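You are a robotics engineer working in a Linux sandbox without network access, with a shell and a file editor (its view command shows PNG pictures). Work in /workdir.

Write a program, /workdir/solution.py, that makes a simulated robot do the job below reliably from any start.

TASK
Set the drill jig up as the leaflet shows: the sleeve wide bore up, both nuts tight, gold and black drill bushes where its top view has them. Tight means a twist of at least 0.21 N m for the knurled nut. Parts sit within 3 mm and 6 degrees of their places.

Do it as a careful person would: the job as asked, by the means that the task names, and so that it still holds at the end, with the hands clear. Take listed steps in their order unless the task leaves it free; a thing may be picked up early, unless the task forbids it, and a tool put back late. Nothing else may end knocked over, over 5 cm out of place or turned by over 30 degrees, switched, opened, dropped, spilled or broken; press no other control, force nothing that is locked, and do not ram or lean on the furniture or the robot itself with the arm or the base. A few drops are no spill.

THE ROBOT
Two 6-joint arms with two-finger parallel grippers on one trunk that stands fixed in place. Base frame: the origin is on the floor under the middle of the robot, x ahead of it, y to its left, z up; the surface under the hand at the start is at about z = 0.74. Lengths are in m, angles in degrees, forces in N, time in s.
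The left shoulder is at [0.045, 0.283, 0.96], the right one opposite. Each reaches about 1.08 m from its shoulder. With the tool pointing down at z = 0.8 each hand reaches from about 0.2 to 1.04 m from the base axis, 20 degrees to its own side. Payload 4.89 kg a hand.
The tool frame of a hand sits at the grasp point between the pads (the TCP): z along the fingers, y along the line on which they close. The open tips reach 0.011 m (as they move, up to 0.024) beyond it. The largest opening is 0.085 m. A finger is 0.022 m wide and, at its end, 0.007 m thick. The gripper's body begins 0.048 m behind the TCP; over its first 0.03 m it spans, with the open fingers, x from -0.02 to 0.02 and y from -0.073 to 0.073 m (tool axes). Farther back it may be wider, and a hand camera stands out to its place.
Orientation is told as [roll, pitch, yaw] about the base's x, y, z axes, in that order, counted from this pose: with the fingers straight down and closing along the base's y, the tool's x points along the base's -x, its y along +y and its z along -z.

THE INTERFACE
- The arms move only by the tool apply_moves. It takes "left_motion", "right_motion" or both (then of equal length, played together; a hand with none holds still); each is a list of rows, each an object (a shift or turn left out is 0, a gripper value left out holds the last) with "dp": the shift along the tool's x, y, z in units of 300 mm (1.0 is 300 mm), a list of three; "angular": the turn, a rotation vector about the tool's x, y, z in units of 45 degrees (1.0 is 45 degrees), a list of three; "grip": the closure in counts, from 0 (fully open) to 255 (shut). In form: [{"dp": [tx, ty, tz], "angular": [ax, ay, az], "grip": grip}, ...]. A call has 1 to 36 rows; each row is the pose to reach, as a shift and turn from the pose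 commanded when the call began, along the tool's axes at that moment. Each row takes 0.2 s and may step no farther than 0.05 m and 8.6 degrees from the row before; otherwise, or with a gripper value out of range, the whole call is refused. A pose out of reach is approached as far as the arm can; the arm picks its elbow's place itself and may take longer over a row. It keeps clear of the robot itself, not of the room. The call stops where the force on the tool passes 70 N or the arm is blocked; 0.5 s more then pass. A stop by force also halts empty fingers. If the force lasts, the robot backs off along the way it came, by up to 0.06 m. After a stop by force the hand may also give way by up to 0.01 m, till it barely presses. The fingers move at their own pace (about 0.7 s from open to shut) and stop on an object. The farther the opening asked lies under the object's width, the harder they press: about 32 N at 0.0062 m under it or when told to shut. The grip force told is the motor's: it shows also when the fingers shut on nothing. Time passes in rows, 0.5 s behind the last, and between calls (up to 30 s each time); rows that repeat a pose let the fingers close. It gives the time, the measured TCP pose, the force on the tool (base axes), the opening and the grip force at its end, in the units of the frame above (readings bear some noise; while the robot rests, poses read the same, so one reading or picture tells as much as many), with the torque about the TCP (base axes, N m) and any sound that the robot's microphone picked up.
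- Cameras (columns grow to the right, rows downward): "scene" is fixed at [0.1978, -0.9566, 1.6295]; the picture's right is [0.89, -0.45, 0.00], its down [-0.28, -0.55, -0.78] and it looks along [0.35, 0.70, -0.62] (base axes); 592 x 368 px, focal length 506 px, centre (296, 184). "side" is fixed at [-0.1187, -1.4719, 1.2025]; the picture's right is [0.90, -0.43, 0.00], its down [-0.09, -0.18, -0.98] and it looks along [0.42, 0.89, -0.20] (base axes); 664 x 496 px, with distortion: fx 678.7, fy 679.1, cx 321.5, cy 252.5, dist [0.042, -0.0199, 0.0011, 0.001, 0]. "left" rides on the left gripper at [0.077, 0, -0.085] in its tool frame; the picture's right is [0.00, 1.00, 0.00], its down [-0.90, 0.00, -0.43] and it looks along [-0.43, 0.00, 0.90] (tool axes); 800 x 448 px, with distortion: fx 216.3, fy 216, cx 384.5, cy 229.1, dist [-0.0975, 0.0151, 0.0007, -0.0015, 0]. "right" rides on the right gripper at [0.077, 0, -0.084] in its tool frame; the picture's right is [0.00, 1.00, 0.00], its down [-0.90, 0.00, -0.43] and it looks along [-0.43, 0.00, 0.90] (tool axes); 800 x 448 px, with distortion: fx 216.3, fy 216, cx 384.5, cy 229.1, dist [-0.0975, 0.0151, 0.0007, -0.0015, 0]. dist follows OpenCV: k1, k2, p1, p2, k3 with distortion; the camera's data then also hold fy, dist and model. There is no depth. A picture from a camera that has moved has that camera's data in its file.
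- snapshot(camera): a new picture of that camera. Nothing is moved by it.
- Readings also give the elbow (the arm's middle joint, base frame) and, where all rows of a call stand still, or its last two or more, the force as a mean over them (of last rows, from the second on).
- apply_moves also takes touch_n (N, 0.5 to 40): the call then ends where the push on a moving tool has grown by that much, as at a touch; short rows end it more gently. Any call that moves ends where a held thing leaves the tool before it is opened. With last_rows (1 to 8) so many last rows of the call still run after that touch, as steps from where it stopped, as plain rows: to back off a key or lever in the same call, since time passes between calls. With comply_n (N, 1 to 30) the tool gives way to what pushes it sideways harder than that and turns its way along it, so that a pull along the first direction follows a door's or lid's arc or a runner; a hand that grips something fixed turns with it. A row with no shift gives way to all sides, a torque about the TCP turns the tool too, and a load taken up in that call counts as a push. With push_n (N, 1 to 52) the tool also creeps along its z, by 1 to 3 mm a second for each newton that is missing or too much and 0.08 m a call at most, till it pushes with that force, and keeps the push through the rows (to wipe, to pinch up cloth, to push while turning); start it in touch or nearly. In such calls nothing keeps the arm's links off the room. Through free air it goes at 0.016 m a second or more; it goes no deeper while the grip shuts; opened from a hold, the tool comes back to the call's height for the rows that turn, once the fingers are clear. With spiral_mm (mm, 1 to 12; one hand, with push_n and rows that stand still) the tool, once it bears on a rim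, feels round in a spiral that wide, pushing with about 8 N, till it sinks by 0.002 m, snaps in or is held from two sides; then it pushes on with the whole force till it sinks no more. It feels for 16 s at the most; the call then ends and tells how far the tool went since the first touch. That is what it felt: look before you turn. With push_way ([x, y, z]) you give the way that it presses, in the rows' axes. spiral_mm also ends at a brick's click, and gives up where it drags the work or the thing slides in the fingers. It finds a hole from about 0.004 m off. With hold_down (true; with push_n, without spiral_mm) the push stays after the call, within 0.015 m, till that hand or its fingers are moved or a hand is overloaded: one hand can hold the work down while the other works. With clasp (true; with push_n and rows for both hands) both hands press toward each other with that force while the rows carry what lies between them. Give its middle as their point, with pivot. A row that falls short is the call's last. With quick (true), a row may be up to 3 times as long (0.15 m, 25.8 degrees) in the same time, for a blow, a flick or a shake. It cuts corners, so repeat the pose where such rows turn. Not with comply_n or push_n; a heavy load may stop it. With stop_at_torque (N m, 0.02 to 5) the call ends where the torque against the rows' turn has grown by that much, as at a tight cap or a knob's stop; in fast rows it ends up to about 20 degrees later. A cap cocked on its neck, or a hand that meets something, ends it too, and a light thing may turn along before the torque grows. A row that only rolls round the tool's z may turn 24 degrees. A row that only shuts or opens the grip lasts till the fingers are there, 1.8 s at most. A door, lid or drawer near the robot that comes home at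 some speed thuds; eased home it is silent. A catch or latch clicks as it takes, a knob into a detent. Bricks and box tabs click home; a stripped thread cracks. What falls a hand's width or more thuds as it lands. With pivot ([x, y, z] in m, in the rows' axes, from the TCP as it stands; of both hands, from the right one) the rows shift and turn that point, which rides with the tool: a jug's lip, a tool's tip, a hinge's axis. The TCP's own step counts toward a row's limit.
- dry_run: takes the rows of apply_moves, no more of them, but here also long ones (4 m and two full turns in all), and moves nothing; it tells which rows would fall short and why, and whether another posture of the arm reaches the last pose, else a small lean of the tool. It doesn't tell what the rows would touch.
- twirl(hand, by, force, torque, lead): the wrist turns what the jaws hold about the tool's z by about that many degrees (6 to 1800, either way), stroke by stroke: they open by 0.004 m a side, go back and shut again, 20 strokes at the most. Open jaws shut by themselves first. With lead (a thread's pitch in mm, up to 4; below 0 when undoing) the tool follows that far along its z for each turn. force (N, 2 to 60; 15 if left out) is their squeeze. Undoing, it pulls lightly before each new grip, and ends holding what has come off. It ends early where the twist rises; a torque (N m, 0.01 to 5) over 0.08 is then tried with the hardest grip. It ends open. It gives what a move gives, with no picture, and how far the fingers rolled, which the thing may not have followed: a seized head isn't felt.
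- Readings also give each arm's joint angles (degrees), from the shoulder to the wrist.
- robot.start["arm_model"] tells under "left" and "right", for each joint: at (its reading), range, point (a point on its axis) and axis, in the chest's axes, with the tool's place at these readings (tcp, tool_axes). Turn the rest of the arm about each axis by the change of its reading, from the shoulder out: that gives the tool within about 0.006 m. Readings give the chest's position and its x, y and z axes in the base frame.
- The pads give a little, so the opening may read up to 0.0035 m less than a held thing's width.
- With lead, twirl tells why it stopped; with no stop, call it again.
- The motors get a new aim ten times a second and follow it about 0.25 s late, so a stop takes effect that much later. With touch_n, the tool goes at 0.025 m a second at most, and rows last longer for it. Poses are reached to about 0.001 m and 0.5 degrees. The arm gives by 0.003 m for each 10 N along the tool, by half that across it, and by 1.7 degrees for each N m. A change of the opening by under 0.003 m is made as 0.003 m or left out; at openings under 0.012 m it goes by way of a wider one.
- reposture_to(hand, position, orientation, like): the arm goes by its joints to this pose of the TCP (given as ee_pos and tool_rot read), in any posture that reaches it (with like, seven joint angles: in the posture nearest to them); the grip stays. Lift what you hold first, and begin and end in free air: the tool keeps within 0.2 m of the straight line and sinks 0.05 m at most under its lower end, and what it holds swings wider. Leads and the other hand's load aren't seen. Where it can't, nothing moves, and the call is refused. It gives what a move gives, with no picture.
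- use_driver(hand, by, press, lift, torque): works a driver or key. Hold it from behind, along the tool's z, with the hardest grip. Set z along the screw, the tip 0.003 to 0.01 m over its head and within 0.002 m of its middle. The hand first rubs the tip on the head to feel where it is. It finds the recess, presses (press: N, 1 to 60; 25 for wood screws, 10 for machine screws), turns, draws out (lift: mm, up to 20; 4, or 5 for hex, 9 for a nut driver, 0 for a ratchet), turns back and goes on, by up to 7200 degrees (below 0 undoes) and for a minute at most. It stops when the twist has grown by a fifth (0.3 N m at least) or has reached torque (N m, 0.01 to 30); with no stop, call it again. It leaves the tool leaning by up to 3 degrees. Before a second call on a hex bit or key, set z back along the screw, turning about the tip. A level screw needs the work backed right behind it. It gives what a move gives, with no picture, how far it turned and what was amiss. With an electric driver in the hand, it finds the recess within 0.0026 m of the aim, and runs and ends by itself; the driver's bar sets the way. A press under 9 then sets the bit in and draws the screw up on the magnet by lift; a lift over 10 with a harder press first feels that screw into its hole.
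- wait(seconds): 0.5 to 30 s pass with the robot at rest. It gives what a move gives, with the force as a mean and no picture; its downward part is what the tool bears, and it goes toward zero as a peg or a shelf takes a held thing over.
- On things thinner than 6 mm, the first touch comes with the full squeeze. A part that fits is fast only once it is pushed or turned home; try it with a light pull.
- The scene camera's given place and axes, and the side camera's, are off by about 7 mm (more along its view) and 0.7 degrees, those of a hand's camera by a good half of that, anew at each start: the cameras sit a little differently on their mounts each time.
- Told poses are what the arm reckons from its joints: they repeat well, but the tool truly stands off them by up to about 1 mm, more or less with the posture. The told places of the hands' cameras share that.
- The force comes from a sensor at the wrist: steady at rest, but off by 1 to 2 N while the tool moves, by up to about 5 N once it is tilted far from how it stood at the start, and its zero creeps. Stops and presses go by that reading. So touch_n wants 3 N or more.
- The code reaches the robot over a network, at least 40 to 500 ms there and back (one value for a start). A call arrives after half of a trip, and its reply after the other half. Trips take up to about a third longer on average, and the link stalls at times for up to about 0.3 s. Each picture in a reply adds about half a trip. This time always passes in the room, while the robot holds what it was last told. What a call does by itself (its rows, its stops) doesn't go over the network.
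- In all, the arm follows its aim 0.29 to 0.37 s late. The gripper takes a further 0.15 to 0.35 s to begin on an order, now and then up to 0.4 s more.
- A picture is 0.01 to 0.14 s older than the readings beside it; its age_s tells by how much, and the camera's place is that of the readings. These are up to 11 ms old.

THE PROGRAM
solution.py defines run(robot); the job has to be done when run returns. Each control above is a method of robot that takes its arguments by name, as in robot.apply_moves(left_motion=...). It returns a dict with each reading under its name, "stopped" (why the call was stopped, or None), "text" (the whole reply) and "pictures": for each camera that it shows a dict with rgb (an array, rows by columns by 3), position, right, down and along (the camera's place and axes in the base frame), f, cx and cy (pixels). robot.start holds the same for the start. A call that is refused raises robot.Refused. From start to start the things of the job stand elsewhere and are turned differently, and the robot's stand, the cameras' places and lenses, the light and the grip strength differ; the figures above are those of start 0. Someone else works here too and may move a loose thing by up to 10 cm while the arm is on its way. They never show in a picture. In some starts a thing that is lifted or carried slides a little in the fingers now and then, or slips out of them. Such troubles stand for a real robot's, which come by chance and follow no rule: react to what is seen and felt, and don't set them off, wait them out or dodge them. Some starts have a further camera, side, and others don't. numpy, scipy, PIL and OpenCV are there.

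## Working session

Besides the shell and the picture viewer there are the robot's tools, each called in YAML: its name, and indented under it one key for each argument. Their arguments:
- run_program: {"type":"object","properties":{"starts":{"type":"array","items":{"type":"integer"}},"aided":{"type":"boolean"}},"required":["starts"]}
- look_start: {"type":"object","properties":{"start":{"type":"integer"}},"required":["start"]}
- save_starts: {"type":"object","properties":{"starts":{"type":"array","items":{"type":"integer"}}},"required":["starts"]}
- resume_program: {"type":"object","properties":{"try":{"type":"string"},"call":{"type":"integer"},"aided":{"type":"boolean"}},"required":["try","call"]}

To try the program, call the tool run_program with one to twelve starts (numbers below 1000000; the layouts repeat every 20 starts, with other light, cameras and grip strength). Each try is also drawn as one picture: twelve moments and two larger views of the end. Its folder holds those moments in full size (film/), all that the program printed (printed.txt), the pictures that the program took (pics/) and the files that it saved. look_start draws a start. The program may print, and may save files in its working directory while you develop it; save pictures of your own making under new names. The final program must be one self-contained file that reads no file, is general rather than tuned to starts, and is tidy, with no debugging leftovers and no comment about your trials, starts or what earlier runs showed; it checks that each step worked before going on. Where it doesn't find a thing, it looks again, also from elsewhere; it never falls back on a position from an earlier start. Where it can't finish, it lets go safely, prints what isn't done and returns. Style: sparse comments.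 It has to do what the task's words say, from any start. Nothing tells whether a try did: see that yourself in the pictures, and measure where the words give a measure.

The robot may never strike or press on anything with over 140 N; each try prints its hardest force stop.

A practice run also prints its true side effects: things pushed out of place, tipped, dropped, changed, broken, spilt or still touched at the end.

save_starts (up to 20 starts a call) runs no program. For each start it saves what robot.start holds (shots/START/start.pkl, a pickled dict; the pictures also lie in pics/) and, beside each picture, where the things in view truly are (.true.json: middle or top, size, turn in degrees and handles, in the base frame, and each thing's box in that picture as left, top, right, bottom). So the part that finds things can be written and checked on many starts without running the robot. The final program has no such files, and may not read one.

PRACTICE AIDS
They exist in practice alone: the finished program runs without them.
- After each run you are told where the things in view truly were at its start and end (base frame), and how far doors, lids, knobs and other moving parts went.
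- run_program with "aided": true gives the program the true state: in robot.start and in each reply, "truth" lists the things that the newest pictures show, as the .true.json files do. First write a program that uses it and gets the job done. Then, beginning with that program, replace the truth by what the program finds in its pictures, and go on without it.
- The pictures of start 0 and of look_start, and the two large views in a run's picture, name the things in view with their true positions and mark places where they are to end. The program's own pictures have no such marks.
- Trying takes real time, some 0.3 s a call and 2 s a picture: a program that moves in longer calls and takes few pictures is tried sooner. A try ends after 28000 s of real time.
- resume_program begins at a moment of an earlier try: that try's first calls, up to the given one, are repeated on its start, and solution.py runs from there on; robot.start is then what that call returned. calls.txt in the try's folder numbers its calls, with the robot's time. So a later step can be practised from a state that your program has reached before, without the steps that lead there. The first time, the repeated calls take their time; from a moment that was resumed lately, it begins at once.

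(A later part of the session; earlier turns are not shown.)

```bash
cd /workdir; ls -la . src dev; wc -l src/*; cat dev/mk.sh; cat src/a_shapes.py
```

```text
.:
total 36
drwxr-xr-x  8 agent agent 4096 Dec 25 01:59 .
drwxr-xr-x 22 root  root  4096 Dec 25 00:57 ..
drwxr-xr-x  2 agent agent 4096 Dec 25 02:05 dev
drwxr-xr-x  2 agent agent 4096 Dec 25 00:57 pics
drwxr-xr-x 12 agent agent 4096 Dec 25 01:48 runs
drwxr-xr-x 22 agent agent 4096 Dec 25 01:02 shots
-rw-r--r--  1 agent agent 3068 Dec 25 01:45 solution.py
drwxr-xr-x  2 agent agent 4096 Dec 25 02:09 src
drwxr-xr-x  3 agent agent 4096 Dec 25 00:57 start0

dev:
total 114448
drwxr-xr-x 2 agent agent     4096 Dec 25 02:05 .
drwxr-xr-x 8 agent agent     4096 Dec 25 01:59 ..
-rw-r--r-- 1 agent agent     2340 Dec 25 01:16 ba.py
-rw-r--r-- 1 agent agent     3796 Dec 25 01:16 ba1.py
-rw-r--r-- 1 agent agent     2211 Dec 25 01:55 c1.py
-rw-r--r-- 1 agent agent     1080 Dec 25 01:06 cam.py
-rw-r--r-- 1 agent agent     1275 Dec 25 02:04 dbg.py
-rw-r--r-- 1 agent agent     1149 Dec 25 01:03 lib0.py
-rw-r--r-- 1 agent agent     1900 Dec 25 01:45 lib1.py
-rw-r--r-- 1 agent agent 43224597 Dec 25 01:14 log4.pkl
-rw-r--r-- 1 agent agent 62766030 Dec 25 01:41 log5.pkl
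-rw-r--r-- 1 agent agent  2575274 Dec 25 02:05 m.png
-rw-r--r-- 1 agent agent  2071562 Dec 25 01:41 m2.png
-rwxr-xr-x 1 agent agent       66 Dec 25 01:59 mk.sh
-rw-r--r-- 1 agent agent      702 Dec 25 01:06 mont.py
-rw-r--r-- 1 agent agent  3193342 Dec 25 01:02 scenes0.png
-rw-r--r-- 1 agent agent  3180322 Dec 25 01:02 scenes1.png
-rw-r--r-- 1 agent agent    30788 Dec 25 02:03 sol.py
-rw-r--r-- 1 agent agent      524 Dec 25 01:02 summ.py
-rw-r--r-- 1 agent agent    29242 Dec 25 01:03 summ.txt
-rw-r--r-- 1 agent agent     2059 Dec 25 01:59 t1.py
-rw-r--r-- 1 agent agent     1854 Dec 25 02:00 t2.py
-rw-r--r-- 1 agent agent      797 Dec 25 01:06 v1.py
-rw-r--r-- 1 agent agent     1897 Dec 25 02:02 v10.py
-rw-r--r-- 1 agent agent      515 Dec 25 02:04 v11.py
-rw-r--r-- 1 agent agent     1329 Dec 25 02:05 v12.py
-rw-r--r-- 1 agent agent      890 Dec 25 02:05 v13.py
-rw-r--r-- 1 agent agent     1353 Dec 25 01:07 v2.py
-rw-r--r-- 1 agent agent      430 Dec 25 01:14 v3.py
-rw-r--r-- 1 agent agent      715 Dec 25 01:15 v4.py
-rw-r--r-- 1 agent agent      692 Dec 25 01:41 v5.py
-rw-r--r-- 1 agent agent      799 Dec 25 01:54 v6.py
-rw-r--r-- 1 agent agent      747 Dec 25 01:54 v7.py
-rw-r--r-- 1 agent agent      597 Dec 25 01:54 v8.py
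-rw-r--r-- 1 agent agent      524 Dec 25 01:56 v9.py

src:
total 64
drwxr-xr-x 2 agent agent  4096 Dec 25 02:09 .
drwxr-xr-x 8 agent agent  4096 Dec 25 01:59 ..
-rw-r--r-- 1 agent agent  8491 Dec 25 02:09 a_shapes.py
-rw-r--r-- 1 agent agent 13784 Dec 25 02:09 b_vision.py
-rw-r--r-- 1 agent agent 15272 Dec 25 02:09 c_scene.py
-rw-r--r-- 1 agent agent 10480 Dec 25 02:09 d_arm.py
  194 src/a_shapes.py
  270 src/b_vision.py
  277 src/c_scene.py
  230 src/d_arm.py
  971 total
#!/bin/sh
cd /workdir/src && cat [a-y]_*.py > /workdir/dev/sol.py
"""Sets the drill jig up as its leaflet shows, guided by the two hand cameras and by touch."""
from functools import cache, cached_property
from itertools import product

import cv2
import numpy as np
from scipy.ndimage import gaussian_filter1d, maximum_filter
from scipy.optimize import least_squares
from scipy.spatial.transform import Rotation

MM = 0.001
UP = np.array([0.0, 0.0, 1.0])
norm = np.linalg.norm


class Trouble(Exception):
    """A step that did not work and may be tried again."""


class Unfinished(Exception):
    """The job can't be taken any further."""


def turn(vector):
    return cv2.Rodrigues(np.asarray(vector, float))[0]


def unit(v):
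    return v / np.maximum(norm(v, axis=-1, keepdims=True), 1e-12)


def ramp(x, low, high):
    return np.clip((x - low) / (high - low), 0, 1)


def grid(xs, ys, z):
    x, y = np.meshgrid(xs, ys, indexing='ij')
    return np.stack([x, y, np.zeros_like(x) + z], -1)


def compass(count):
    angle = np.arange(count) * 2 * np.pi / count
    return np.stack([np.cos(angle), np.sin(angle), 0 * angle], 1)


# ---------------------------------------------------------------- shapes

class Solid:
    """A box, or a round bar or tube along z. Sizes are given in mm."""

    def __init__(self, width, bottom, top, bore=0, at=(0, 0)):
        self.round = np.isscalar(width)
        self.half = np.r_[np.broadcast_to(width, 2), top - bottom] * MM / 2
        self.centre = np.r_[at, (bottom + top) / 2] * MM
        self.bore = bore * MM / 2

    def distance(self, points):
        x, y, z = np.moveaxis(np.abs(points - self.centre), -1, 0)
        if self.round:
            radius = np.hypot(x, y)
            x, y = radius - self.half[0], (self.bore - radius if self.bore else radius - 1)
        else:
            x, y = x - self.half[0], y - self.half[1]
        z = z - self.half[2]
        outside = np.sqrt(np.maximum(x, 0) ** 2 + np.maximum(y, 0) ** 2 + np.maximum(z, 0) ** 2)
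        return outside + np.minimum(np.maximum(np.maximum(x, y), z), 0)

    def skin(self, step):
        """Points on the faces of the box round this solid."""
        axes = [np.linspace(-1, 1, int(np.ceil(2 * h / step)) + 1) for h in self.half]
        points = np.stack(np.meshgrid(*axes), -1).reshape(-1, 3)
        return self.centre + self.half * points[np.abs(points).max(1) == 1]

    def walls(self):
        """Convex point sets that cover the sides."""
        if self.round:
            return [self.centre + self.half * np.vstack([compass(20) + UP, compass(20) - UP])]
        corners = np.array(list(product((-1, 1), repeat=3)))
        return [self.centre + self.half * corners[corners[:, i] == s] for i in (0, 1) for s in (-1, 1)]


class Kind:
    """A sort of thing. Its first solid is the one that is gripped; its origin is at half its height."""

    def __init__(self, name, material, height, solids, circles=(), tips=None, two_way=False):
        self.name, self.material, self.solids, self.two_way = name, material, solids, two_way
        self.half = height * MM / 2
        for solid in solids:
            solid.centre[2] -= self.half
        self.body = solids[0]
        self.width = 2 * self.body.half[1]
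        self.reach = max(norm(np.abs(s.centre) + s.half) for s in solids)
        self.circles = [(np.array([x, y, z]) * MM - self.half * UP, d * MM / 2) for x, y, z, d in circles]
        self.tips = None if tips is None else tips * MM - self.half

    def distance(self, points):
        return np.min([solid.distance(points) for solid in self.solids], 0)

    @cached_property
    def surface(self):
        """Evenly spread points, their normals and the area that each stands for."""
        step = MM if self.body.round else 2 * MM
        box = np.r_[self.body.half[:2], self.half]
        points = np.stack(np.meshgrid(*[np.arange(step / 2 - h, h, step) for h in box]), -1).reshape(-1, 3)
        depth = self.distance(points)
        points = points[(depth <= 0) & (depth > -step)]
        count = min(len(points), 900)
        area = len(points) * (step / MM) ** 2 / count
        points = points[np.random.default_rng(0).permutation(len(points))[:count]]
        normals = unit(np.stack([self.distance(points + e) - self.distance(points - e) for e in np.eye(3) * 1e-4], 1))
        return points - self.distance(points)[:, None] * normals, normals, area

    @cached_property
    def outline(self):
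        """Points on the edges seen from above, their normals and the number of their edge."""
        edges = []
        for centre, radius in self.circles:
            ways = compass(int(np.clip(radius / MM * 3, 14, 48)))
            edges.append((centre + radius * ways, ways))
        if not self.body.round:
            along = np.linspace(-0.92, 0.92, 20)[:, None]
            sides = [(self.body.centre + self.body.half * (way + UP + along * np.cross(UP, way)), way + 0 * along)
                     for way in compass(4)]
            edges.append(tuple(np.vstack(part) for part in zip(*sides)))
        number = np.concatenate([np.full(len(points), i) for i, (points, _) in enumerate(edges)])
        return np.vstack([e[0] for e in edges]), np.vstack([e[1] for e in edges]), number

    def rests(self):
        """The ways it can rest on a level top, in groups: its axes and the height of its origin."""
        ends = [np.eye(3)] if self.two_way else [np.eye(3), turn([np.pi, 0, 0])]
        groups = [[(axes, self.half)] for axes in ends]
        if self.half > 5 * MM:
            ways = compass(16)[:8 if self.two_way else 16]
            groups.append([(turn(way * np.pi / 2), self.width / 2) for way in ways])
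        return groups


STUD, PILLAR_HOLE, BUSH_HOLE, BASE_TOP, STUD_TOP, BOSS_TOP = 52, 83, 19, 24, 89, 41
SIGNS = (-1, 1)
BASE = Kind('base', 'green', BASE_TOP,
            [Solid((210, 100), 0, BASE_TOP), Solid(46, BASE_TOP, BOSS_TOP)]
            + [Solid(8, BASE_TOP, STUD_TOP, at=(s * STUD, 0)) for s in SIGNS],
            [(s * PILLAR_HOLE, 0, BASE_TOP, 12.4) for s in SIGNS] + [(s * STUD, 0, STUD_TOP, 6.2) for s in SIGNS])
HOLDER = Kind('holder', 'wood', 20,
              [Solid((170, 95), 0, 20)] + [Solid((6, 30), 20, 28, at=(u, 23.5)) for u in (22, 62)],
              [(u, -22.5, 20, 13.4) for u in (-60, -20, 20, 60)])
PLATE = Kind('plate', 'blue', 14, [Solid((198, 58), 0, 14)],
             [(s * PILLAR_HOLE, 0, 14, 12.5) for s in SIGNS] + [(s * STUD, 0, 14, 9.6) for s in SIGNS]
             + [(s * BUSH_HOLE, t * BUSH_HOLE, 14, 12.2) for s in SIGNS for t in SIGNS], tips=3, two_way=True)
SLEEVE = Kind('sleeve', 'steel', 35, [Solid(68, 0, 35, 60), Solid(68, 0, 20, 46.6)], [(0, 0, 35, 67)], tips=10)
PILLAR = Kind('pillar', 'steel', 68, [Solid(12, 0, 68)], [(0, 0, 68, 9.2)], tips=46, two_way=True)
SPACER = Kind('spacer', 'black', 35, [Solid(22, 0, 35, 10)], [(0, 0, 35, 21.5), (0, 0, 35, 10)], tips=15, two_way=True)
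WASHER = Kind('washer', 'steel', 4, [Solid(23, 0, 4, 9)], [(0, 0, 4, 22.5), (0, 0, 4, 9)], tips=-1.5, two_way=True)
NUT = Kind('nut', 'steel', 19, [Solid(30, 8, 19, 8), Solid(20, 0, 12, 8)], [(0, 0, 19, 29), (0, 0, 19, 8)], tips=7)
GOLD_BUSH, BLACK_BUSH = (
    Kind(colour + ' bush', colour, 26, [Solid(19, 14, 26, 6), Solid(12, 0, 20, 6)], [(0, 0, 26, 18), (0, 0, 26, 6)],
         tips=15.5) for colour in ('gold', 'black'))
LEAFLET = Kind('leaflet', 'paper', 4, [Solid((300, 420), 0, 4, at=(150, 0))])
LEAFLET_LEAN = np.radians(62)


class Thing:
    def __init__(self, kind, centre, axes):
        self.kind, self.centre, self.axes = kind, np.array(centre, float), np.array(axes, float)
        self.lost, self.quality = False, 0.0

    def world(self, points):
        return points @ self.axes.T + self.centre

    def local(self, points):
        return (points - self.centre) @ self.axes

    def distance(self, points):
        return self.kind.distance(self.local(points))

    def moved(self, change):
        return Thing(self.kind, self.centre + change[:3], turn(change[3:]) @ self.axes)

    def adopt(self, other):
        self.centre, self.axes, self.lost = other.centre, other.axes, False
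        if self.kind.two_way and self.axes[2, 2] < 0:
            self.axes = self.axes * [1, -1, -1]

    def near(self, other, margin=0.0):
        return norm(self.centre - other.centre) < self.kind.reach + other.kind.reach + margin

    @property
    def tilt(self):
        return np.degrees(np.arccos(np.clip(self.axes[2, 2], -1, 1)))

    @property
    def skin(self):
        return self.world(self.kind.surface[0])
```

```bash
cd /workdir; cat src/b_vision.py
```

```text
# ---------------------------------------------------------------- pictures

LENS_SPREAD = np.array([0.004] * 3 + [0.008] * 3 + [0.012, 1.5, 1.5, 0.003])


def tip_reach(width):
    """How far the fingertips stand beyond the TCP at this opening."""
    return np.sqrt(0.0575 ** 2 - (width / 2 - 0.0055) ** 2) - 0.033


class Camera:
    """What is learnt about a hand's camera."""

    def __init__(self):
        self.lens = np.zeros(10)  # corrections to its place, turn, focal length, centre and k1
        self.casts = []  # the table's colour in each of its pictures


class View:
    def __init__(self, picture, camera, tool, width, table):
        self.rgb = np.asarray(picture['rgb'], np.float32)
        self.camera, self.lens, self.tool = camera, camera.lens, tool
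        self.mount = np.array(picture['position'], float)
        u, _, vt = np.linalg.svd(np.stack([picture['right'], picture['down'], picture['along']], 1))
        self.mount_axes = u @ vt
        self.focal = np.array([picture['f'], picture.get('fy', picture['f'])])
        self.middle = np.array([picture['cx'], picture['cy']])
        self.dist = np.array(picture.get('dist', [0] * 5), float)
        self.clear = self.mask(self.past_fingers(width))
        self.maps = self.materials(table)

    def pose(self, lens=None):
        lens = self.lens if lens is None else lens
        return self.mount + self.mount_axes @ lens[:3], self.mount_axes @ turn(lens[3:6])

    def project(self, points, lens=None):
        lens = self.lens if lens is None else lens
        eye, axes = self.pose(lens)
        x, y, z = np.moveaxis((points - eye) @ axes, -1, 0)
        z = np.maximum(z, np.hypot(x, y) / 3 + 1e-9)
        x, y = x / z, y / z
        k1, k2, p1, p2, k3 = self.dist
        r2 = x * x + y * y
        k = 1 + r2 * (k1 + lens[9] + r2 * (k2 + r2 * k3))
        bent = np.stack([x * k + 2 * p1 * x * y + p2 * (r2 + 2 * x * x),
                         y * k + 2 * p2 * x * y + p1 * (r2 + 2 * y * y)], -1)
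        return bent * (self.focal * (1 + lens[6])) + (self.middle + lens[7:9])

    @staticmethod
    def pixels(image, places):
        flat = places.reshape(-1, places.shape[-2], 2).astype(np.float32)
        values = cv2.remap(image, flat, None, cv2.INTER_LINEAR)
        return values.reshape(places.shape[:-1] + image.shape[2:])

    def sample(self, image, points):
        return self.pixels(image, self.project(points))

    @cached_property
    def sights(self):
        """The lines of sight of every other pixel, in the camera's axes."""
        rows, columns = self.rgb.shape[:2]
        places = grid(np.arange(0.5, rows, 2), np.arange(0.5, columns, 2), 0)[..., 1::-1]
        matrix = np.eye(3)
        matrix[:2] = np.c_[np.diag(self.focal * (1 + self.lens[6])), self.middle + self.lens[7:9]]
        flat = cv2.undistortPoints(places.reshape(-1, 1, 2).copy(), matrix, self.dist).reshape(places.shape)
        return np.dstack([flat, np.ones(flat.shape[:2])])

    def hits(self, origin, axes):
        """Where the lines of sight meet the plane z = 0 of a frame, in that frame; far off if they don't."""
        eye, own = self.pose()
        start, ways = (eye - origin) @ axes, self.sights @ own.T @ axes
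        length = -start[2] / np.where(ways[..., 2] * start[2] < -1e-9, ways[..., 2], -1e-6 * start[2])
        return start + length[..., None] * ways

    def mask(self, coarse):
        return cv2.resize(coarse.astype(np.float32), self.rgb.shape[1::-1])

    def past_fingers(self, width):
        tcp, axes = self.tool
        free = norm(self.sights[..., :2], axis=-1) < 1.6
        for face in np.linspace(-0.012, 0.012, 7):
            y, z, _ = np.moveaxis(self.hits(tcp + face * axes[:, 0], np.roll(axes, -1, 1)), -1, 0)
            free &= (z > tip_reach(width) + 0.004) | ((np.abs(y) < width / 2 - 0.003) & (z > -0.04))
        return free

    def materials(self, table):
        """For each material a map from -1 to 1, by colour against the bare table in the same picture."""
        smooth = cv2.GaussianBlur(self.rgb, (0, 0), 0.7)
        bare = table.bare()
        seen = self.sample(self.clear, bare) > 0.99
        white = np.median(self.sample(smooth, bare)[seen], 0) if seen.sum() > 20 else np.median(smooth, (0, 1))
        white = np.log(white + 8)
        self.camera.casts.append(white - white[1])
        red, light, blue = np.moveaxis(np.log(smooth + 8) - white[1] - np.mean(self.camera.casts, 0), -1, 0)
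        u, v = red - light, blue - light
        cool, tint = 0.81 * v - 0.58 * u, 0.81 * u + 0.58 * v
        grey = ramp(cool, 0.09, 0.29) * ramp(tint, -0.15, -0.07) * ramp(v, 0.65, 0.5)
        plain = ramp(np.hypot(u, v), 0.25, 0.13)
        glare = ramp(smooth[..., 0], 225, 245)
        maps = {'green': ramp(tint, -0.05, -0.15) * ramp(u, -0.15, -0.3) * ramp(v, 0.5, 0.35),
                'blue': ramp(v - u, 0.75, 1.15),
                'gold': np.maximum(ramp(-v - 0.6 * u, 0.15, 0.38) * ramp(v, 0, -0.15), 0.5 * glare * (1 - plain)),
                'steel': grey * ramp(light, -1.1, -0.5),
                'black': np.maximum(ramp(light, -0.55, -1.1) * ramp(v, 0.7, 0.5), grey * ramp(light, 0.5, -0.4)),
                'paper': ramp(cool, 0.09, 0.25) * ramp(light, -0.3, 0),
                'table': plain * ramp(light, -1.1, -0.7)}
        for name in ('gold', 'black'):
            # Blur eats into the outlines of these two.
            maps[name] = cv2.dilate(maps[name], cv2.getStructuringElement(cv2.MORPH_CROSS, (3, 3)))
        maps = {name: 2 * value - 1 for name, value in maps.items()}
        maps['wood'] = np.clip(light, -1, 0.8) * plain - 0.4 * (1 - plain)
        return {name: (value * self.clear).astype(np.float32) for name, value in maps.items()}

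    def in_sight(self, points, things):
        """Which of the points no thing hides from the camera."""
        ways = unit(self.pose()[0] - points)
        free = np.ones(len(points), bool)
        for thing in things:
            start = norm(points - thing.centre, axis=1).max() + thing.kind.reach
            steps = np.arange(0.002, min(start, 0.12), 0.003)[:, None, None]
            free &= thing.distance(points + steps * ways).min(0) > -0.0003
        return free

    def edges(self, points, normals, face, reach):
        """The strongest change of colour within reach (pixels) of each edge point, along its normal."""
        places = self.project(points)
        along = unit(self.project(points + 1e-4 * np.cross(face, normals)) - places)
        across = along[:, ::-1] * [1, -1]
        offsets = np.arange(-reach - 3, reach + 3.01, 0.25)
        line = places[:, None] + offsets[:, None] * across[:, None]
        profile = np.mean([self.pixels(self.rgb, line + s * along[:, None]) for s in (-1, 0, 1)], 0)
        slope = 4 * norm(gaussian_filter1d(profile, 3.0, axis=1, order=1), axis=2)
        best, rows = slope[:, 12:-12].argmax(1) + 12, np.arange(len(points))
        before, peak, after = (slope[rows, best + i] for i in (-1, 0, 1))
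        offset = offsets[best] + 0.125 * np.clip((before - after) / np.minimum(before - 2 * peak + after, -1e-6), -2, 2)
        good = (peak > 4) & (peak >= before) & (peak >= after) & (self.pixels(self.clear, line).min(1) > 0.5)
        return places + offset[:, None] * across, across, good


def fit_edges(thing, views, spread, reaches, others=(), frame=np.eye(3), calibrate=False):
    """Moves a thing's outline onto the edges in the views. Returns it with the share of edges that agree.

    spread: how far it may shift along and turn about the frame's axes. calibrate: also fits the views' lens."""
    points, normals, number = thing.kind.outline
    lens, count = views[0].lens, number.max() + 1
    scale = np.r_[spread, np.full(count, 0.3 * MM), LENS_SPREAD * calibrate]
    free = scale > 0
    start = np.r_[np.zeros(6 + count), lens]

    def unpack(x):
        full = start.copy()
        full[free] = x * scale[free]
        placed = thing.moved(np.r_[frame @ full[:3], frame @ full[3:6]])
        return placed, placed.world(points + full[6 + number, None] * normals), full[-len(lens):]

    def misfit(x):
        _, edge, trial = unpack(x)
        gaps = [np.sum((view.project(edge[good], trial if calibrate else None) - places) * across, 1)
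                for view, places, across, good in found]
        return np.concatenate(gaps + [0.3 * x])

    x = start[free] / scale[free]
    for reach in reaches:
        placed, edge, _ = unpack(x)
        found, expected = [], 0
        for view in views:
            places, across, good = view.edges(edge, normals @ placed.axes.T, placed.axes[:, 2], reach)
            shown = view.in_sight(edge + MM * placed.axes[:, 2], [placed, *others])
            shown &= view.sample(view.clear, edge) > 0.99
            found.append((view, places[good & shown], across[good & shown], good & shown))
            expected += shown.sum()
        x = least_squares(misfit, x, loss='cauchy', f_scale=max(0.35, reach / 5), max_nfev=15).x
        if calibrate:
            lens[:] = unpack(x)[2]
    return unpack(x)[0], np.sum(np.abs(misfit(x)[:-len(x)]) < 0.8) / max(expected, 8)


def top_down(views, images, points):
    """The views' mean of their images at these points, and how many views see each."""
    total = count = 0
    for view, image in zip(views, images):
        places = view.project(points)
        total, count = total + view.pixels(image, places), count + view.pixels(view.clear, places)
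    return total / np.maximum(count, 1).reshape(count.shape + (1,) * (total.ndim - count.ndim)), count


def find_slab(kind, views, images, low, high, level):
    """Where the top of a flat, oblong thing best fits the views, and how well."""
    step = 2.5 * MM
    points = grid(*[np.arange(a - 0.11, b + 0.11, step) for a, b in zip(low, high)], level + 2 * kind.half)
    image, _ = top_down(views, images, points)
    cells = grid(*[np.arange(-52, 53) * step] * 2, 0)
    best = (-np.inf, None)
    for yaw in np.radians(np.arange(0, 360 if kind is HOLDER else 180, 4)):
        axes = turn(yaw * UP)
        local = cells @ axes
        rim = (np.abs(local) - kind.body.half)[..., :2].max(-1)
        inside, band = rim < 0, (rim > 0) & (rim < 0.012)
        kernel = inside / inside.sum() - band / band.sum()
        if kind is HOLDER:
            holes = np.any([norm((local - c)[..., :2], axis=-1) < 0.8 * r for c, r in kind.circles], 0)
            kernel += inside / inside.sum() - holes / holes.sum()
        score = cv2.filter2D(image, -1, kernel, borderType=cv2.BORDER_CONSTANT)[44:-44, 44:-44]
        at = np.unravel_index(score.argmax(), score.shape)
        if score[at] > best[0]:
            best = (score[at], Thing(kind, points[44:, 44:][at] - kind.half * UP, axes))
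    return best[1], best[0]


class Match:
    """How much of its material the views show where a thing is supposed to be."""

    def __init__(self, thing, views, others):
        self.thing, self.views, self.others = thing, views, others
        points, normals, area = thing.kind.surface
        places, normals = thing.world(points), normals @ thing.axes.T
        near = [thing] + [other for other in others if other.near(thing, 0.04)]
        self.samples, self.area, self.looks = [], 1e-6, 0.0
        for view in views:
            ways = unit(view.pose()[0] - places)
            facing = np.sum(normals * ways, 1)
            weight = area * np.maximum(facing, 0) * ways[:, 2] ** 2
            if thing.kind.material == 'steel':
                # Steel looks grey only where it mirrors something above the table.
                weight *= ramp(2 * facing * normals[:, 2] - ways[:, 2], -0.1, 0.3)
            use = np.flatnonzero((weight > 0) & (view.sample(view.clear, places) > 0.5))
            if len(use):
                use = use[view.in_sight(places[use] + 0.5 * MM * normals[use], near)]
            if len(use):
                self.samples.append((view, points[use], weight[use]))
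                self.area += weight[use].sum()
                self.looks += weight[use].sum() / weight.sum()

    def evidence(self, things, maps=None):
        total = np.zeros(len(things))
        for view, points, weight in self.samples:
            image = (view.maps if maps is None else maps[view])[self.thing.kind.material]
            total += view.sample(image, np.stack([thing.world(points) for thing in things])) @ weight
        return total

    def quality(self, maps=None):
        """From -1 to 1. What the maps put down to other things counts neither for nor against, up to a half."""
        own, whole = self.evidence([self.thing], maps)[0], self.evidence([self.thing])[0]
        return own / max(self.area - (whole - own), self.area / 2)

    def climb(self, moves, maps=None, floor=None):
        """The best fit that these moves, and fractions of them, lead to."""
        thing, size = self.thing, 1.0
        for _ in range(40):
            trials = [thing] + [thing.moved(sign * size * move) for move in moves for sign in SIGNS]
            for trial in trials[1:] if floor else ():
                trial.centre[2] += max(0, floor - trial.skin[:, 2].min())
            best = self.evidence(trials, maps).argmax()
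            thing, size = trials[best], size if best else size / 2
            if size < 0.1:
                break
        return Match(thing, self.views, self.others)


def moves_of(thing, free):
    """Small changes of pose: those on a level top, or all."""
    angle = min(0.2, 0.005 / thing.kind.reach)
    shifts = np.eye(6)[:3 if free else 2] * 0.003
    if free:
        axes = thing.axes.T[:2 if thing.kind.body.round else 3]
    else:
        axes = [] if thing.kind.body.round and abs(thing.axes[2, 2]) > 0.9 else [UP]
    return [*shifts, *(np.r_[0, 0, 0, angle * axis] for axis in axes)]
```

```bash
cd /workdir; cat src/c_scene.py
```

```text
# ---------------------------------------------------------------- the table and what is on it

GROUPS = ([SLEEVE], [SPACER, GOLD_BUSH, BLACK_BUSH], [NUT, PILLAR, WASHER])
SEARCHED = ('steel', 'black', 'gold')
ON_TOP = np.array([0.005, 0.005, 0, 0, 0, 0.1])
IN_SPACE = np.array([0.005, 0.005, 0.005, 0.15, 0.15, 0.15])


class Scene:
    def __init__(self):
        self.level = 0.74
        self.low, self.high = np.array([0.4, -0.45]), np.array([0.7, 0.45])
        self.base = self.holder = self.leaflet = None
        self.loose, self.fitted, self.strays = [], [], []

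    def bare(self):
        return grid(np.linspace(self.low[0] + 0.03, self.low[0] + 0.38, 20),
                    np.linspace(self.low[1] + 0.03, self.high[1] - 0.03, 50), self.level)

    def things(self, but=None):
        everything = [self.base, self.holder, self.leaflet, *self.loose, *self.fitted, *self.strays]
        return [thing for thing in everything if thing and not thing.lost and thing is not but]

    def floor(self, points):
        """The height of the level top under each point."""
        height = np.full(points.shape[:-1], self.level)
        for slab in self.things():
            if slab.kind in (BASE, HOLDER, PLATE) and slab.tilt < 3:
                local = (points - slab.centre)[..., :2] @ slab.axes[:2, :2]
                over = np.all(np.abs(local) < slab.kind.body.half[:2], -1)
                height = np.where(over, np.maximum(height, slab.centre[2] + slab.kind.half), height)
        return height

    def walls(self, points):
        """How far the points are from the table top and from whatever stands round the table."""
        x, y, z = points.T
        return np.array([z - self.level, self.high[1] - y, y - self.low[1] + 0.15, self.high[0] + 0.1 - x])

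    def survey_room(self, views):
        """Finds the table's edges and the leaflet."""
        step = 0.004
        xs = self.base.centre[0] + np.arange(-0.4, 0.5, step)
        ys = self.base.centre[1] + np.arange(-0.9, 0.9, step)
        images = [np.dstack([view.maps['table'], view.maps['paper']]) for view in views]
        table, paper = np.moveaxis(top_down(views, images, grid(xs, ys, self.level))[0], -1, 0)

        def edge(profile):
            return np.cumsum(profile - 1e-3).argmax()

        ahead, middle = np.searchsorted(xs, self.base.centre[0]), len(ys) // 2
        across = table[ahead - 40:ahead + 30].mean(0)
        near = ahead - edge(table[ahead::-1, middle - 100:middle + 100].mean(1))
        self.low = np.array([xs[near], ys[middle - edge(across[middle::-1])]])
        self.high = np.array([xs[ahead] + 0.36, ys[middle + edge(across[middle:])]])

        behind = (xs > xs[ahead] + 0.1)[:, None] & (np.abs(ys - ys[middle]) < 0.45)
        white = cv2.morphologyEx(((paper > 0.3) & behind).astype(np.uint8), cv2.MORPH_CLOSE, np.ones((3, 3)))
        white = white.any(0) * white.argmax(0)
        x, y = xs[white[white > 0]], ys[white > 0]
        lines = [(np.abs(x - slope * (y - ys[middle]) - offset) < 1.2 * step)
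                 for slope in np.linspace(-0.3, 0.3, 41) for offset in xs[ahead + 30:ahead + 80]]
        foot = max(lines, key=np.sum)
        if foot.sum() * step < 0.3:
            raise Trouble('the leaflet is not in sight')
        slope, offset = np.polyfit(y[foot], x[foot], 1)
        centre = ys[np.argmax([np.sum(0.215 > np.abs(y[foot] - at)) - abs(at - np.median(y[foot])) for at in ys])]
        self.leaflet = Thing(LEAFLET, [slope * centre + offset, centre, self.level],
                             turn(-np.arctan(slope) * UP) @ turn([0, -LEAFLET_LEAN, 0]))

    def top_view(self, views):
        """Finds the plate in the leaflet's view from above: its middle on the board and its scale."""
        board = grid(np.arange(0, 0.3, MM), np.arange(-0.21, 0.21, MM), 0)
        blue, _ = top_down(views, [view.maps['blue'] for view in views], self.leaflet.world(board))
        shapes = []
        for contour in cv2.findContours((blue > -0.3).astype(np.uint8), cv2.RETR_EXTERNAL, cv2.CHAIN_APPROX_NONE)[0]:
            (column, row), sides, _ = cv2.minAreaRect(contour)
            long, short = max(sides), min(sides)
            if short > 20 and 2.8 < long / short < 4.1 and cv2.boundingRect(contour)[3] < 1.3 * short:
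                fill = cv2.contourArea(cv2.convexHull(contour)) / (long * short)
                shapes.append((fill, board[round(row), round(column)], long * MM / (2 * PLATE.body.half[0])))
        if not shapes:
            raise Trouble("the leaflet's top view is not in sight")
        return max(shapes, key=lambda shape: shape[0])[1:]

    def read_bushes(self, view):
        """The bush for each hole, by the signs of the hole's place ahead and to the left."""
        middle, scale = self.top_view([view])
        warmth = {}
        for signs in product(SIGNS, SIGNS):
            head = middle + scale * (np.r_[signs, 0] * BUSH_HOLE * MM + compass(16) * 6.5 * MM)
            red, _, blue = np.median(view.sample(view.rgb, self.leaflet.world(head)), 0)
            warmth[signs] = (red - blue) / (red + blue + 10)
        order = sorted(warmth, key=warmth.get)
        if warmth[order[2]] - warmth[order[1]] < 0.15:
            raise Trouble("the bushes in the leaflet's top view are not clear")
        return dict(zip(order, (BLACK_BUSH, BLACK_BUSH, GOLD_BUSH, GOLD_BUSH)))

    def unexplained(self, view, known):
        """The view's maps, less what is off the table or belongs to a known thing."""
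        on_table = view.hits(self.level * UP, np.eye(3))
        keep = np.all((on_table[..., :2] > self.low + 0.004) & (on_table[..., :2] < self.high + [0.05, -0.004]), -1)
        foot = (on_table - self.leaflet.centre) @ self.leaflet.axes
        keep &= (foot[..., 0] < -0.002) | (np.abs(foot[..., 1]) > LEAFLET.body.half[1] + 0.025)
        board = view.hits(self.leaflet.centre, self.leaflet.axes) - LEAFLET.body.centre
        keep &= np.any(np.abs(board[..., :2]) > LEAFLET.body.half[:2] + [0.004, 0.025], -1)
        keep = view.mask(keep)
        maps = {name: np.minimum(view.maps[name], keep) for name in (*SEARCHED, 'blue', 'wood')}
        for thing in known:
            self.explain(thing, view, maps)
        return maps

    @staticmethod
    def explain(thing, view, maps):
        cover = np.zeros(view.clear.shape, np.uint8)
        for solid in thing.kind.solids:
            for wall in solid.walls():
                hull = cv2.convexHull(np.round(view.project(thing.world(wall))).astype(np.int32))
                cv2.fillConvexPoly(cover, hull, 1)
        cover = cv2.dilate(cover, np.ones((3, 3))) > 0
        for name in {'black', thing.kind.material, 'black' if thing.kind is HOLDER else 'steel'} & set(SEARCHED):
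            maps[name] = np.where(cover, np.minimum(maps[name], 0), maps[name])

    def holder_places(self):
        if self.holder.lost:
            return []
        holes = product((-0.06, -0.02, 0.02, 0.06), (-0.0225, 0.0225))
        places = [(PILLAR, u, v, 0.029) for u, v in holes if min(u, v) < 0]
        places += [(WASHER, u, 0.0235, 0.020) for u in (0.022, 0.062)]
        return [Thing(kind, self.holder.world(np.array(place)), np.eye(3)) for kind, *place in places]

    def track(self, slab, views, low, high):
        """Follows the holder or the plate, if the views show its place."""
        others = [thing for thing in self.things(slab) if thing.kind in (BASE, SLEEVE)]
        if not slab.lost:
            if sum(view.sample(view.clear, slab.world(slab.kind.outline[0])).mean() for view in views) < 1.2:
                return
            fit, share = fit_edges(slab, views, ON_TOP, (4, 2, 1.5), others)
            if share > 0.6 and slab.tilt < 1:
                return slab.adopt(fit)
        maps = {view: self.unexplained(view, ()) for view in views}
        images = [maps[view][slab.kind.material] for view in views]
        for rise in (0, 0.02, 0.05, 0.08) if slab.kind is PLATE else (0,):
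            guess, score = find_slab(slab.kind, views, images, low - 0.03, high + 0.03, self.level + rise)
            if score < 0.5:
                continue
            fit, share = fit_edges(guess, views, ON_TOP, (4, 2, 1.5), others)
            if slab.kind is PLATE and (rise or share < 0.75):
                match = Match(guess, views, others)
                for _ in range(2):
                    match = match.climb(moves_of(match.thing, True), maps, self.level)
                leaning, better = fit_edges(match.thing, views, IN_SPACE, (5, 3, 2, 1.5), others)
                if rise or better > share + 0.1:
                    fit, share = leaning, better
            if share > 0.55:
                return slab.adopt(fit)
        slab.lost = True

    def update(self, views, low, high, places=()):
        """Brings what is known of the loose things between these corners up to date."""
        low, high = np.maximum(low, self.low), np.minimum(high, self.high)
        for slab in (self.holder, *self.loose):
            if slab.kind in (HOLDER, PLATE):
                self.track(slab, views, low, high)

        def within(thing):
            return np.all((thing.centre[:2] > low) & (thing.centre[:2] < high))

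        self.strays = [thing for thing in self.strays if not within(thing)]
        parts = [part for part in self.loose if part.kind is not PLATE and (part.lost or within(part))]
        known = [thing for thing in self.things(self.leaflet) if thing not in parts]
        places = [place for place in (*places, *self.holder_places(), *parts) if within(place) and not place.lost]
        found = Scan(self, views, known).run(low, high, places)
        for part in list(parts):
            same = [f for f in found if f.kind is part.kind and norm(f.centre - part.centre) < 0.012]
            if same and not part.lost:
                part.adopt(same[0])
                found.remove(same[0])
                parts.remove(part)
            elif not part.lost and Match(part, views, known).looks > 1.2:
                part.lost = True
        pairs = [(np.nan_to_num(norm((f.centre - part.centre)[:2])), part, f) for part in parts for f in found
                 if part.lost and f.kind is part.kind]
        for way, part, f in sorted(pairs, key=lambda pair: pair[0] - 0.5 * pair[2].quality):
            if part.lost and f in found and way < 0.4:
                part.adopt(f)
                found.remove(f)
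        self.strays += [f for f in found if f.quality > 0.7 and f.kind is not PILLAR]


class Scan:
    """One search for the small parts, in whichever way they stand or lie."""
    STEP, RISE, PAD = 2.5 * MM, 4 * MM, 16

    def __init__(self, scene, views, known):
        self.scene, self.views, self.known, self.found = scene, views, known, []
        self.maps = {view: scene.unexplained(view, known) for view in views}

    def run(self, low, high, places):
        margin = self.PAD * self.STEP
        points = grid(*[np.arange(a - margin, b + margin, self.STEP) for a, b in zip(low, high)], 0)
        points[..., 2] = self.scene.floor(points)
        images = [np.dstack([self.maps[view][name] for name in SEARCHED]) for view in self.views]
        layers = [top_down(self.views, images, points + height * UP) for height in np.arange(0, 0.073, self.RISE)]
        volume = np.array([np.moveaxis(mean * (count > 1.5)[..., None], -1, 0) for mean, count in layers])
        points = points[self.PAD:-self.PAD, self.PAD:-self.PAD]
        for kinds in GROUPS:
            resting = [self.settle(seed) for kind in kinds for seed in self.seeds(kind, volume, points)
                       if self.has_room(seed, 0.006)]
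            held = []
            for place in places:
                if place.kind in kinds and not self.has_room(place, MM):
                    match = Match(place, self.views, self.known).climb(np.eye(6)[:2] * MM, self.maps)
                    held += [match] if norm(match.thing.centre - place.centre) < 0.005 else []
                elif place.kind in kinds:
                    resting.append(self.settle(place))
            self.accept(resting, held, 0.45)
            poor = [m for m in resting if m.quality(self.maps) > 0]
            leaning = [(m, m.climb(moves_of(m.thing, True), self.maps, self.scene.level)) for m in poor]
            self.accept([free for m, free in leaning if free.quality(self.maps) > m.quality(self.maps) + 0.2], [], 0.45)
            self.accept(poor, held, 0.25)
        return self.found

    def seeds(self, kind, volume, points):
        surface, normals, _ = kind.surface
        rows, columns = points.shape[:2]
        for rests in kind.rests():
            scores = []
            for axes, height in rests:
                top = (surface @ axes.T)[normals @ axes[2] > 0.7][:60] + height * UP
                cells = np.round(top / [self.STEP, self.STEP, self.RISE]).astype(int) + [self.PAD, self.PAD, 0]
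                scores.append(np.mean([volume[k, SEARCHED.index(kind.material), i:i + rows, j:j + columns]
                                       for i, j, k in cells], 0))
            score, which = np.max(scores, 0), np.argmax(scores, 0)
            peaks = np.argwhere((score == maximum_filter(score, 9)) & (score > 0.05))
            for i, j in sorted(peaks, key=lambda at: -score[tuple(at)])[:10]:
                axes, height = rests[which[i, j]]
                yield Thing(kind, points[i, j] + height * UP, axes)

    def settle(self, thing):
        return Match(thing, self.views, self.known).climb(moves_of(thing, False), self.maps)

    def has_room(self, thing, overlap=0.003):
        skin = thing.skin
        return all(other.distance(skin).min() > -overlap for other in (*self.known, self.scene.leaflet)
                   if other.near(thing))

    def evidence(self, match):
        return match.evidence([match.thing], self.maps)[0]

    def reconsider(self, match):
        """Tries every part of that material, in every way it can rest, on the same spot."""
        thing = match.thing
        spot = np.r_[thing.centre[:2], self.scene.floor(thing.centre)]
        kinds = [kind for kinds in GROUPS if thing.kind in kinds for kind in kinds if kind.material == thing.kind.material]
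        rivals = [self.settle(Thing(kind, spot + height * UP, axes))
                  for kind in kinds for rests in kind.rests() for axes, height in rests[::2]]
        return max([match] + [m for m in rivals if m.looks > 1 and self.has_room(m.thing)], key=self.evidence)

    def accept(self, free, held, least):
        """Takes the matches that explain most first. The held ones sit in a hole or on a stud."""
        while good := [m for m in free + held if m.quality(self.maps) > least and m.looks > 1]:
            best = max(good, key=self.evidence)
            if best in held:
                held.remove(best)
            else:
                free.remove(best)
                if not self.has_room(best.thing):
                    continue
                if best.quality(self.maps) < 0.75:
                    best = self.reconsider(best)
            best.thing.quality = best.quality(self.maps)
            self.found.append(best.thing)
            self.known.append(best.thing)
            for view in self.views:
                self.scene.explain(best.thing, view, self.maps[view])
```

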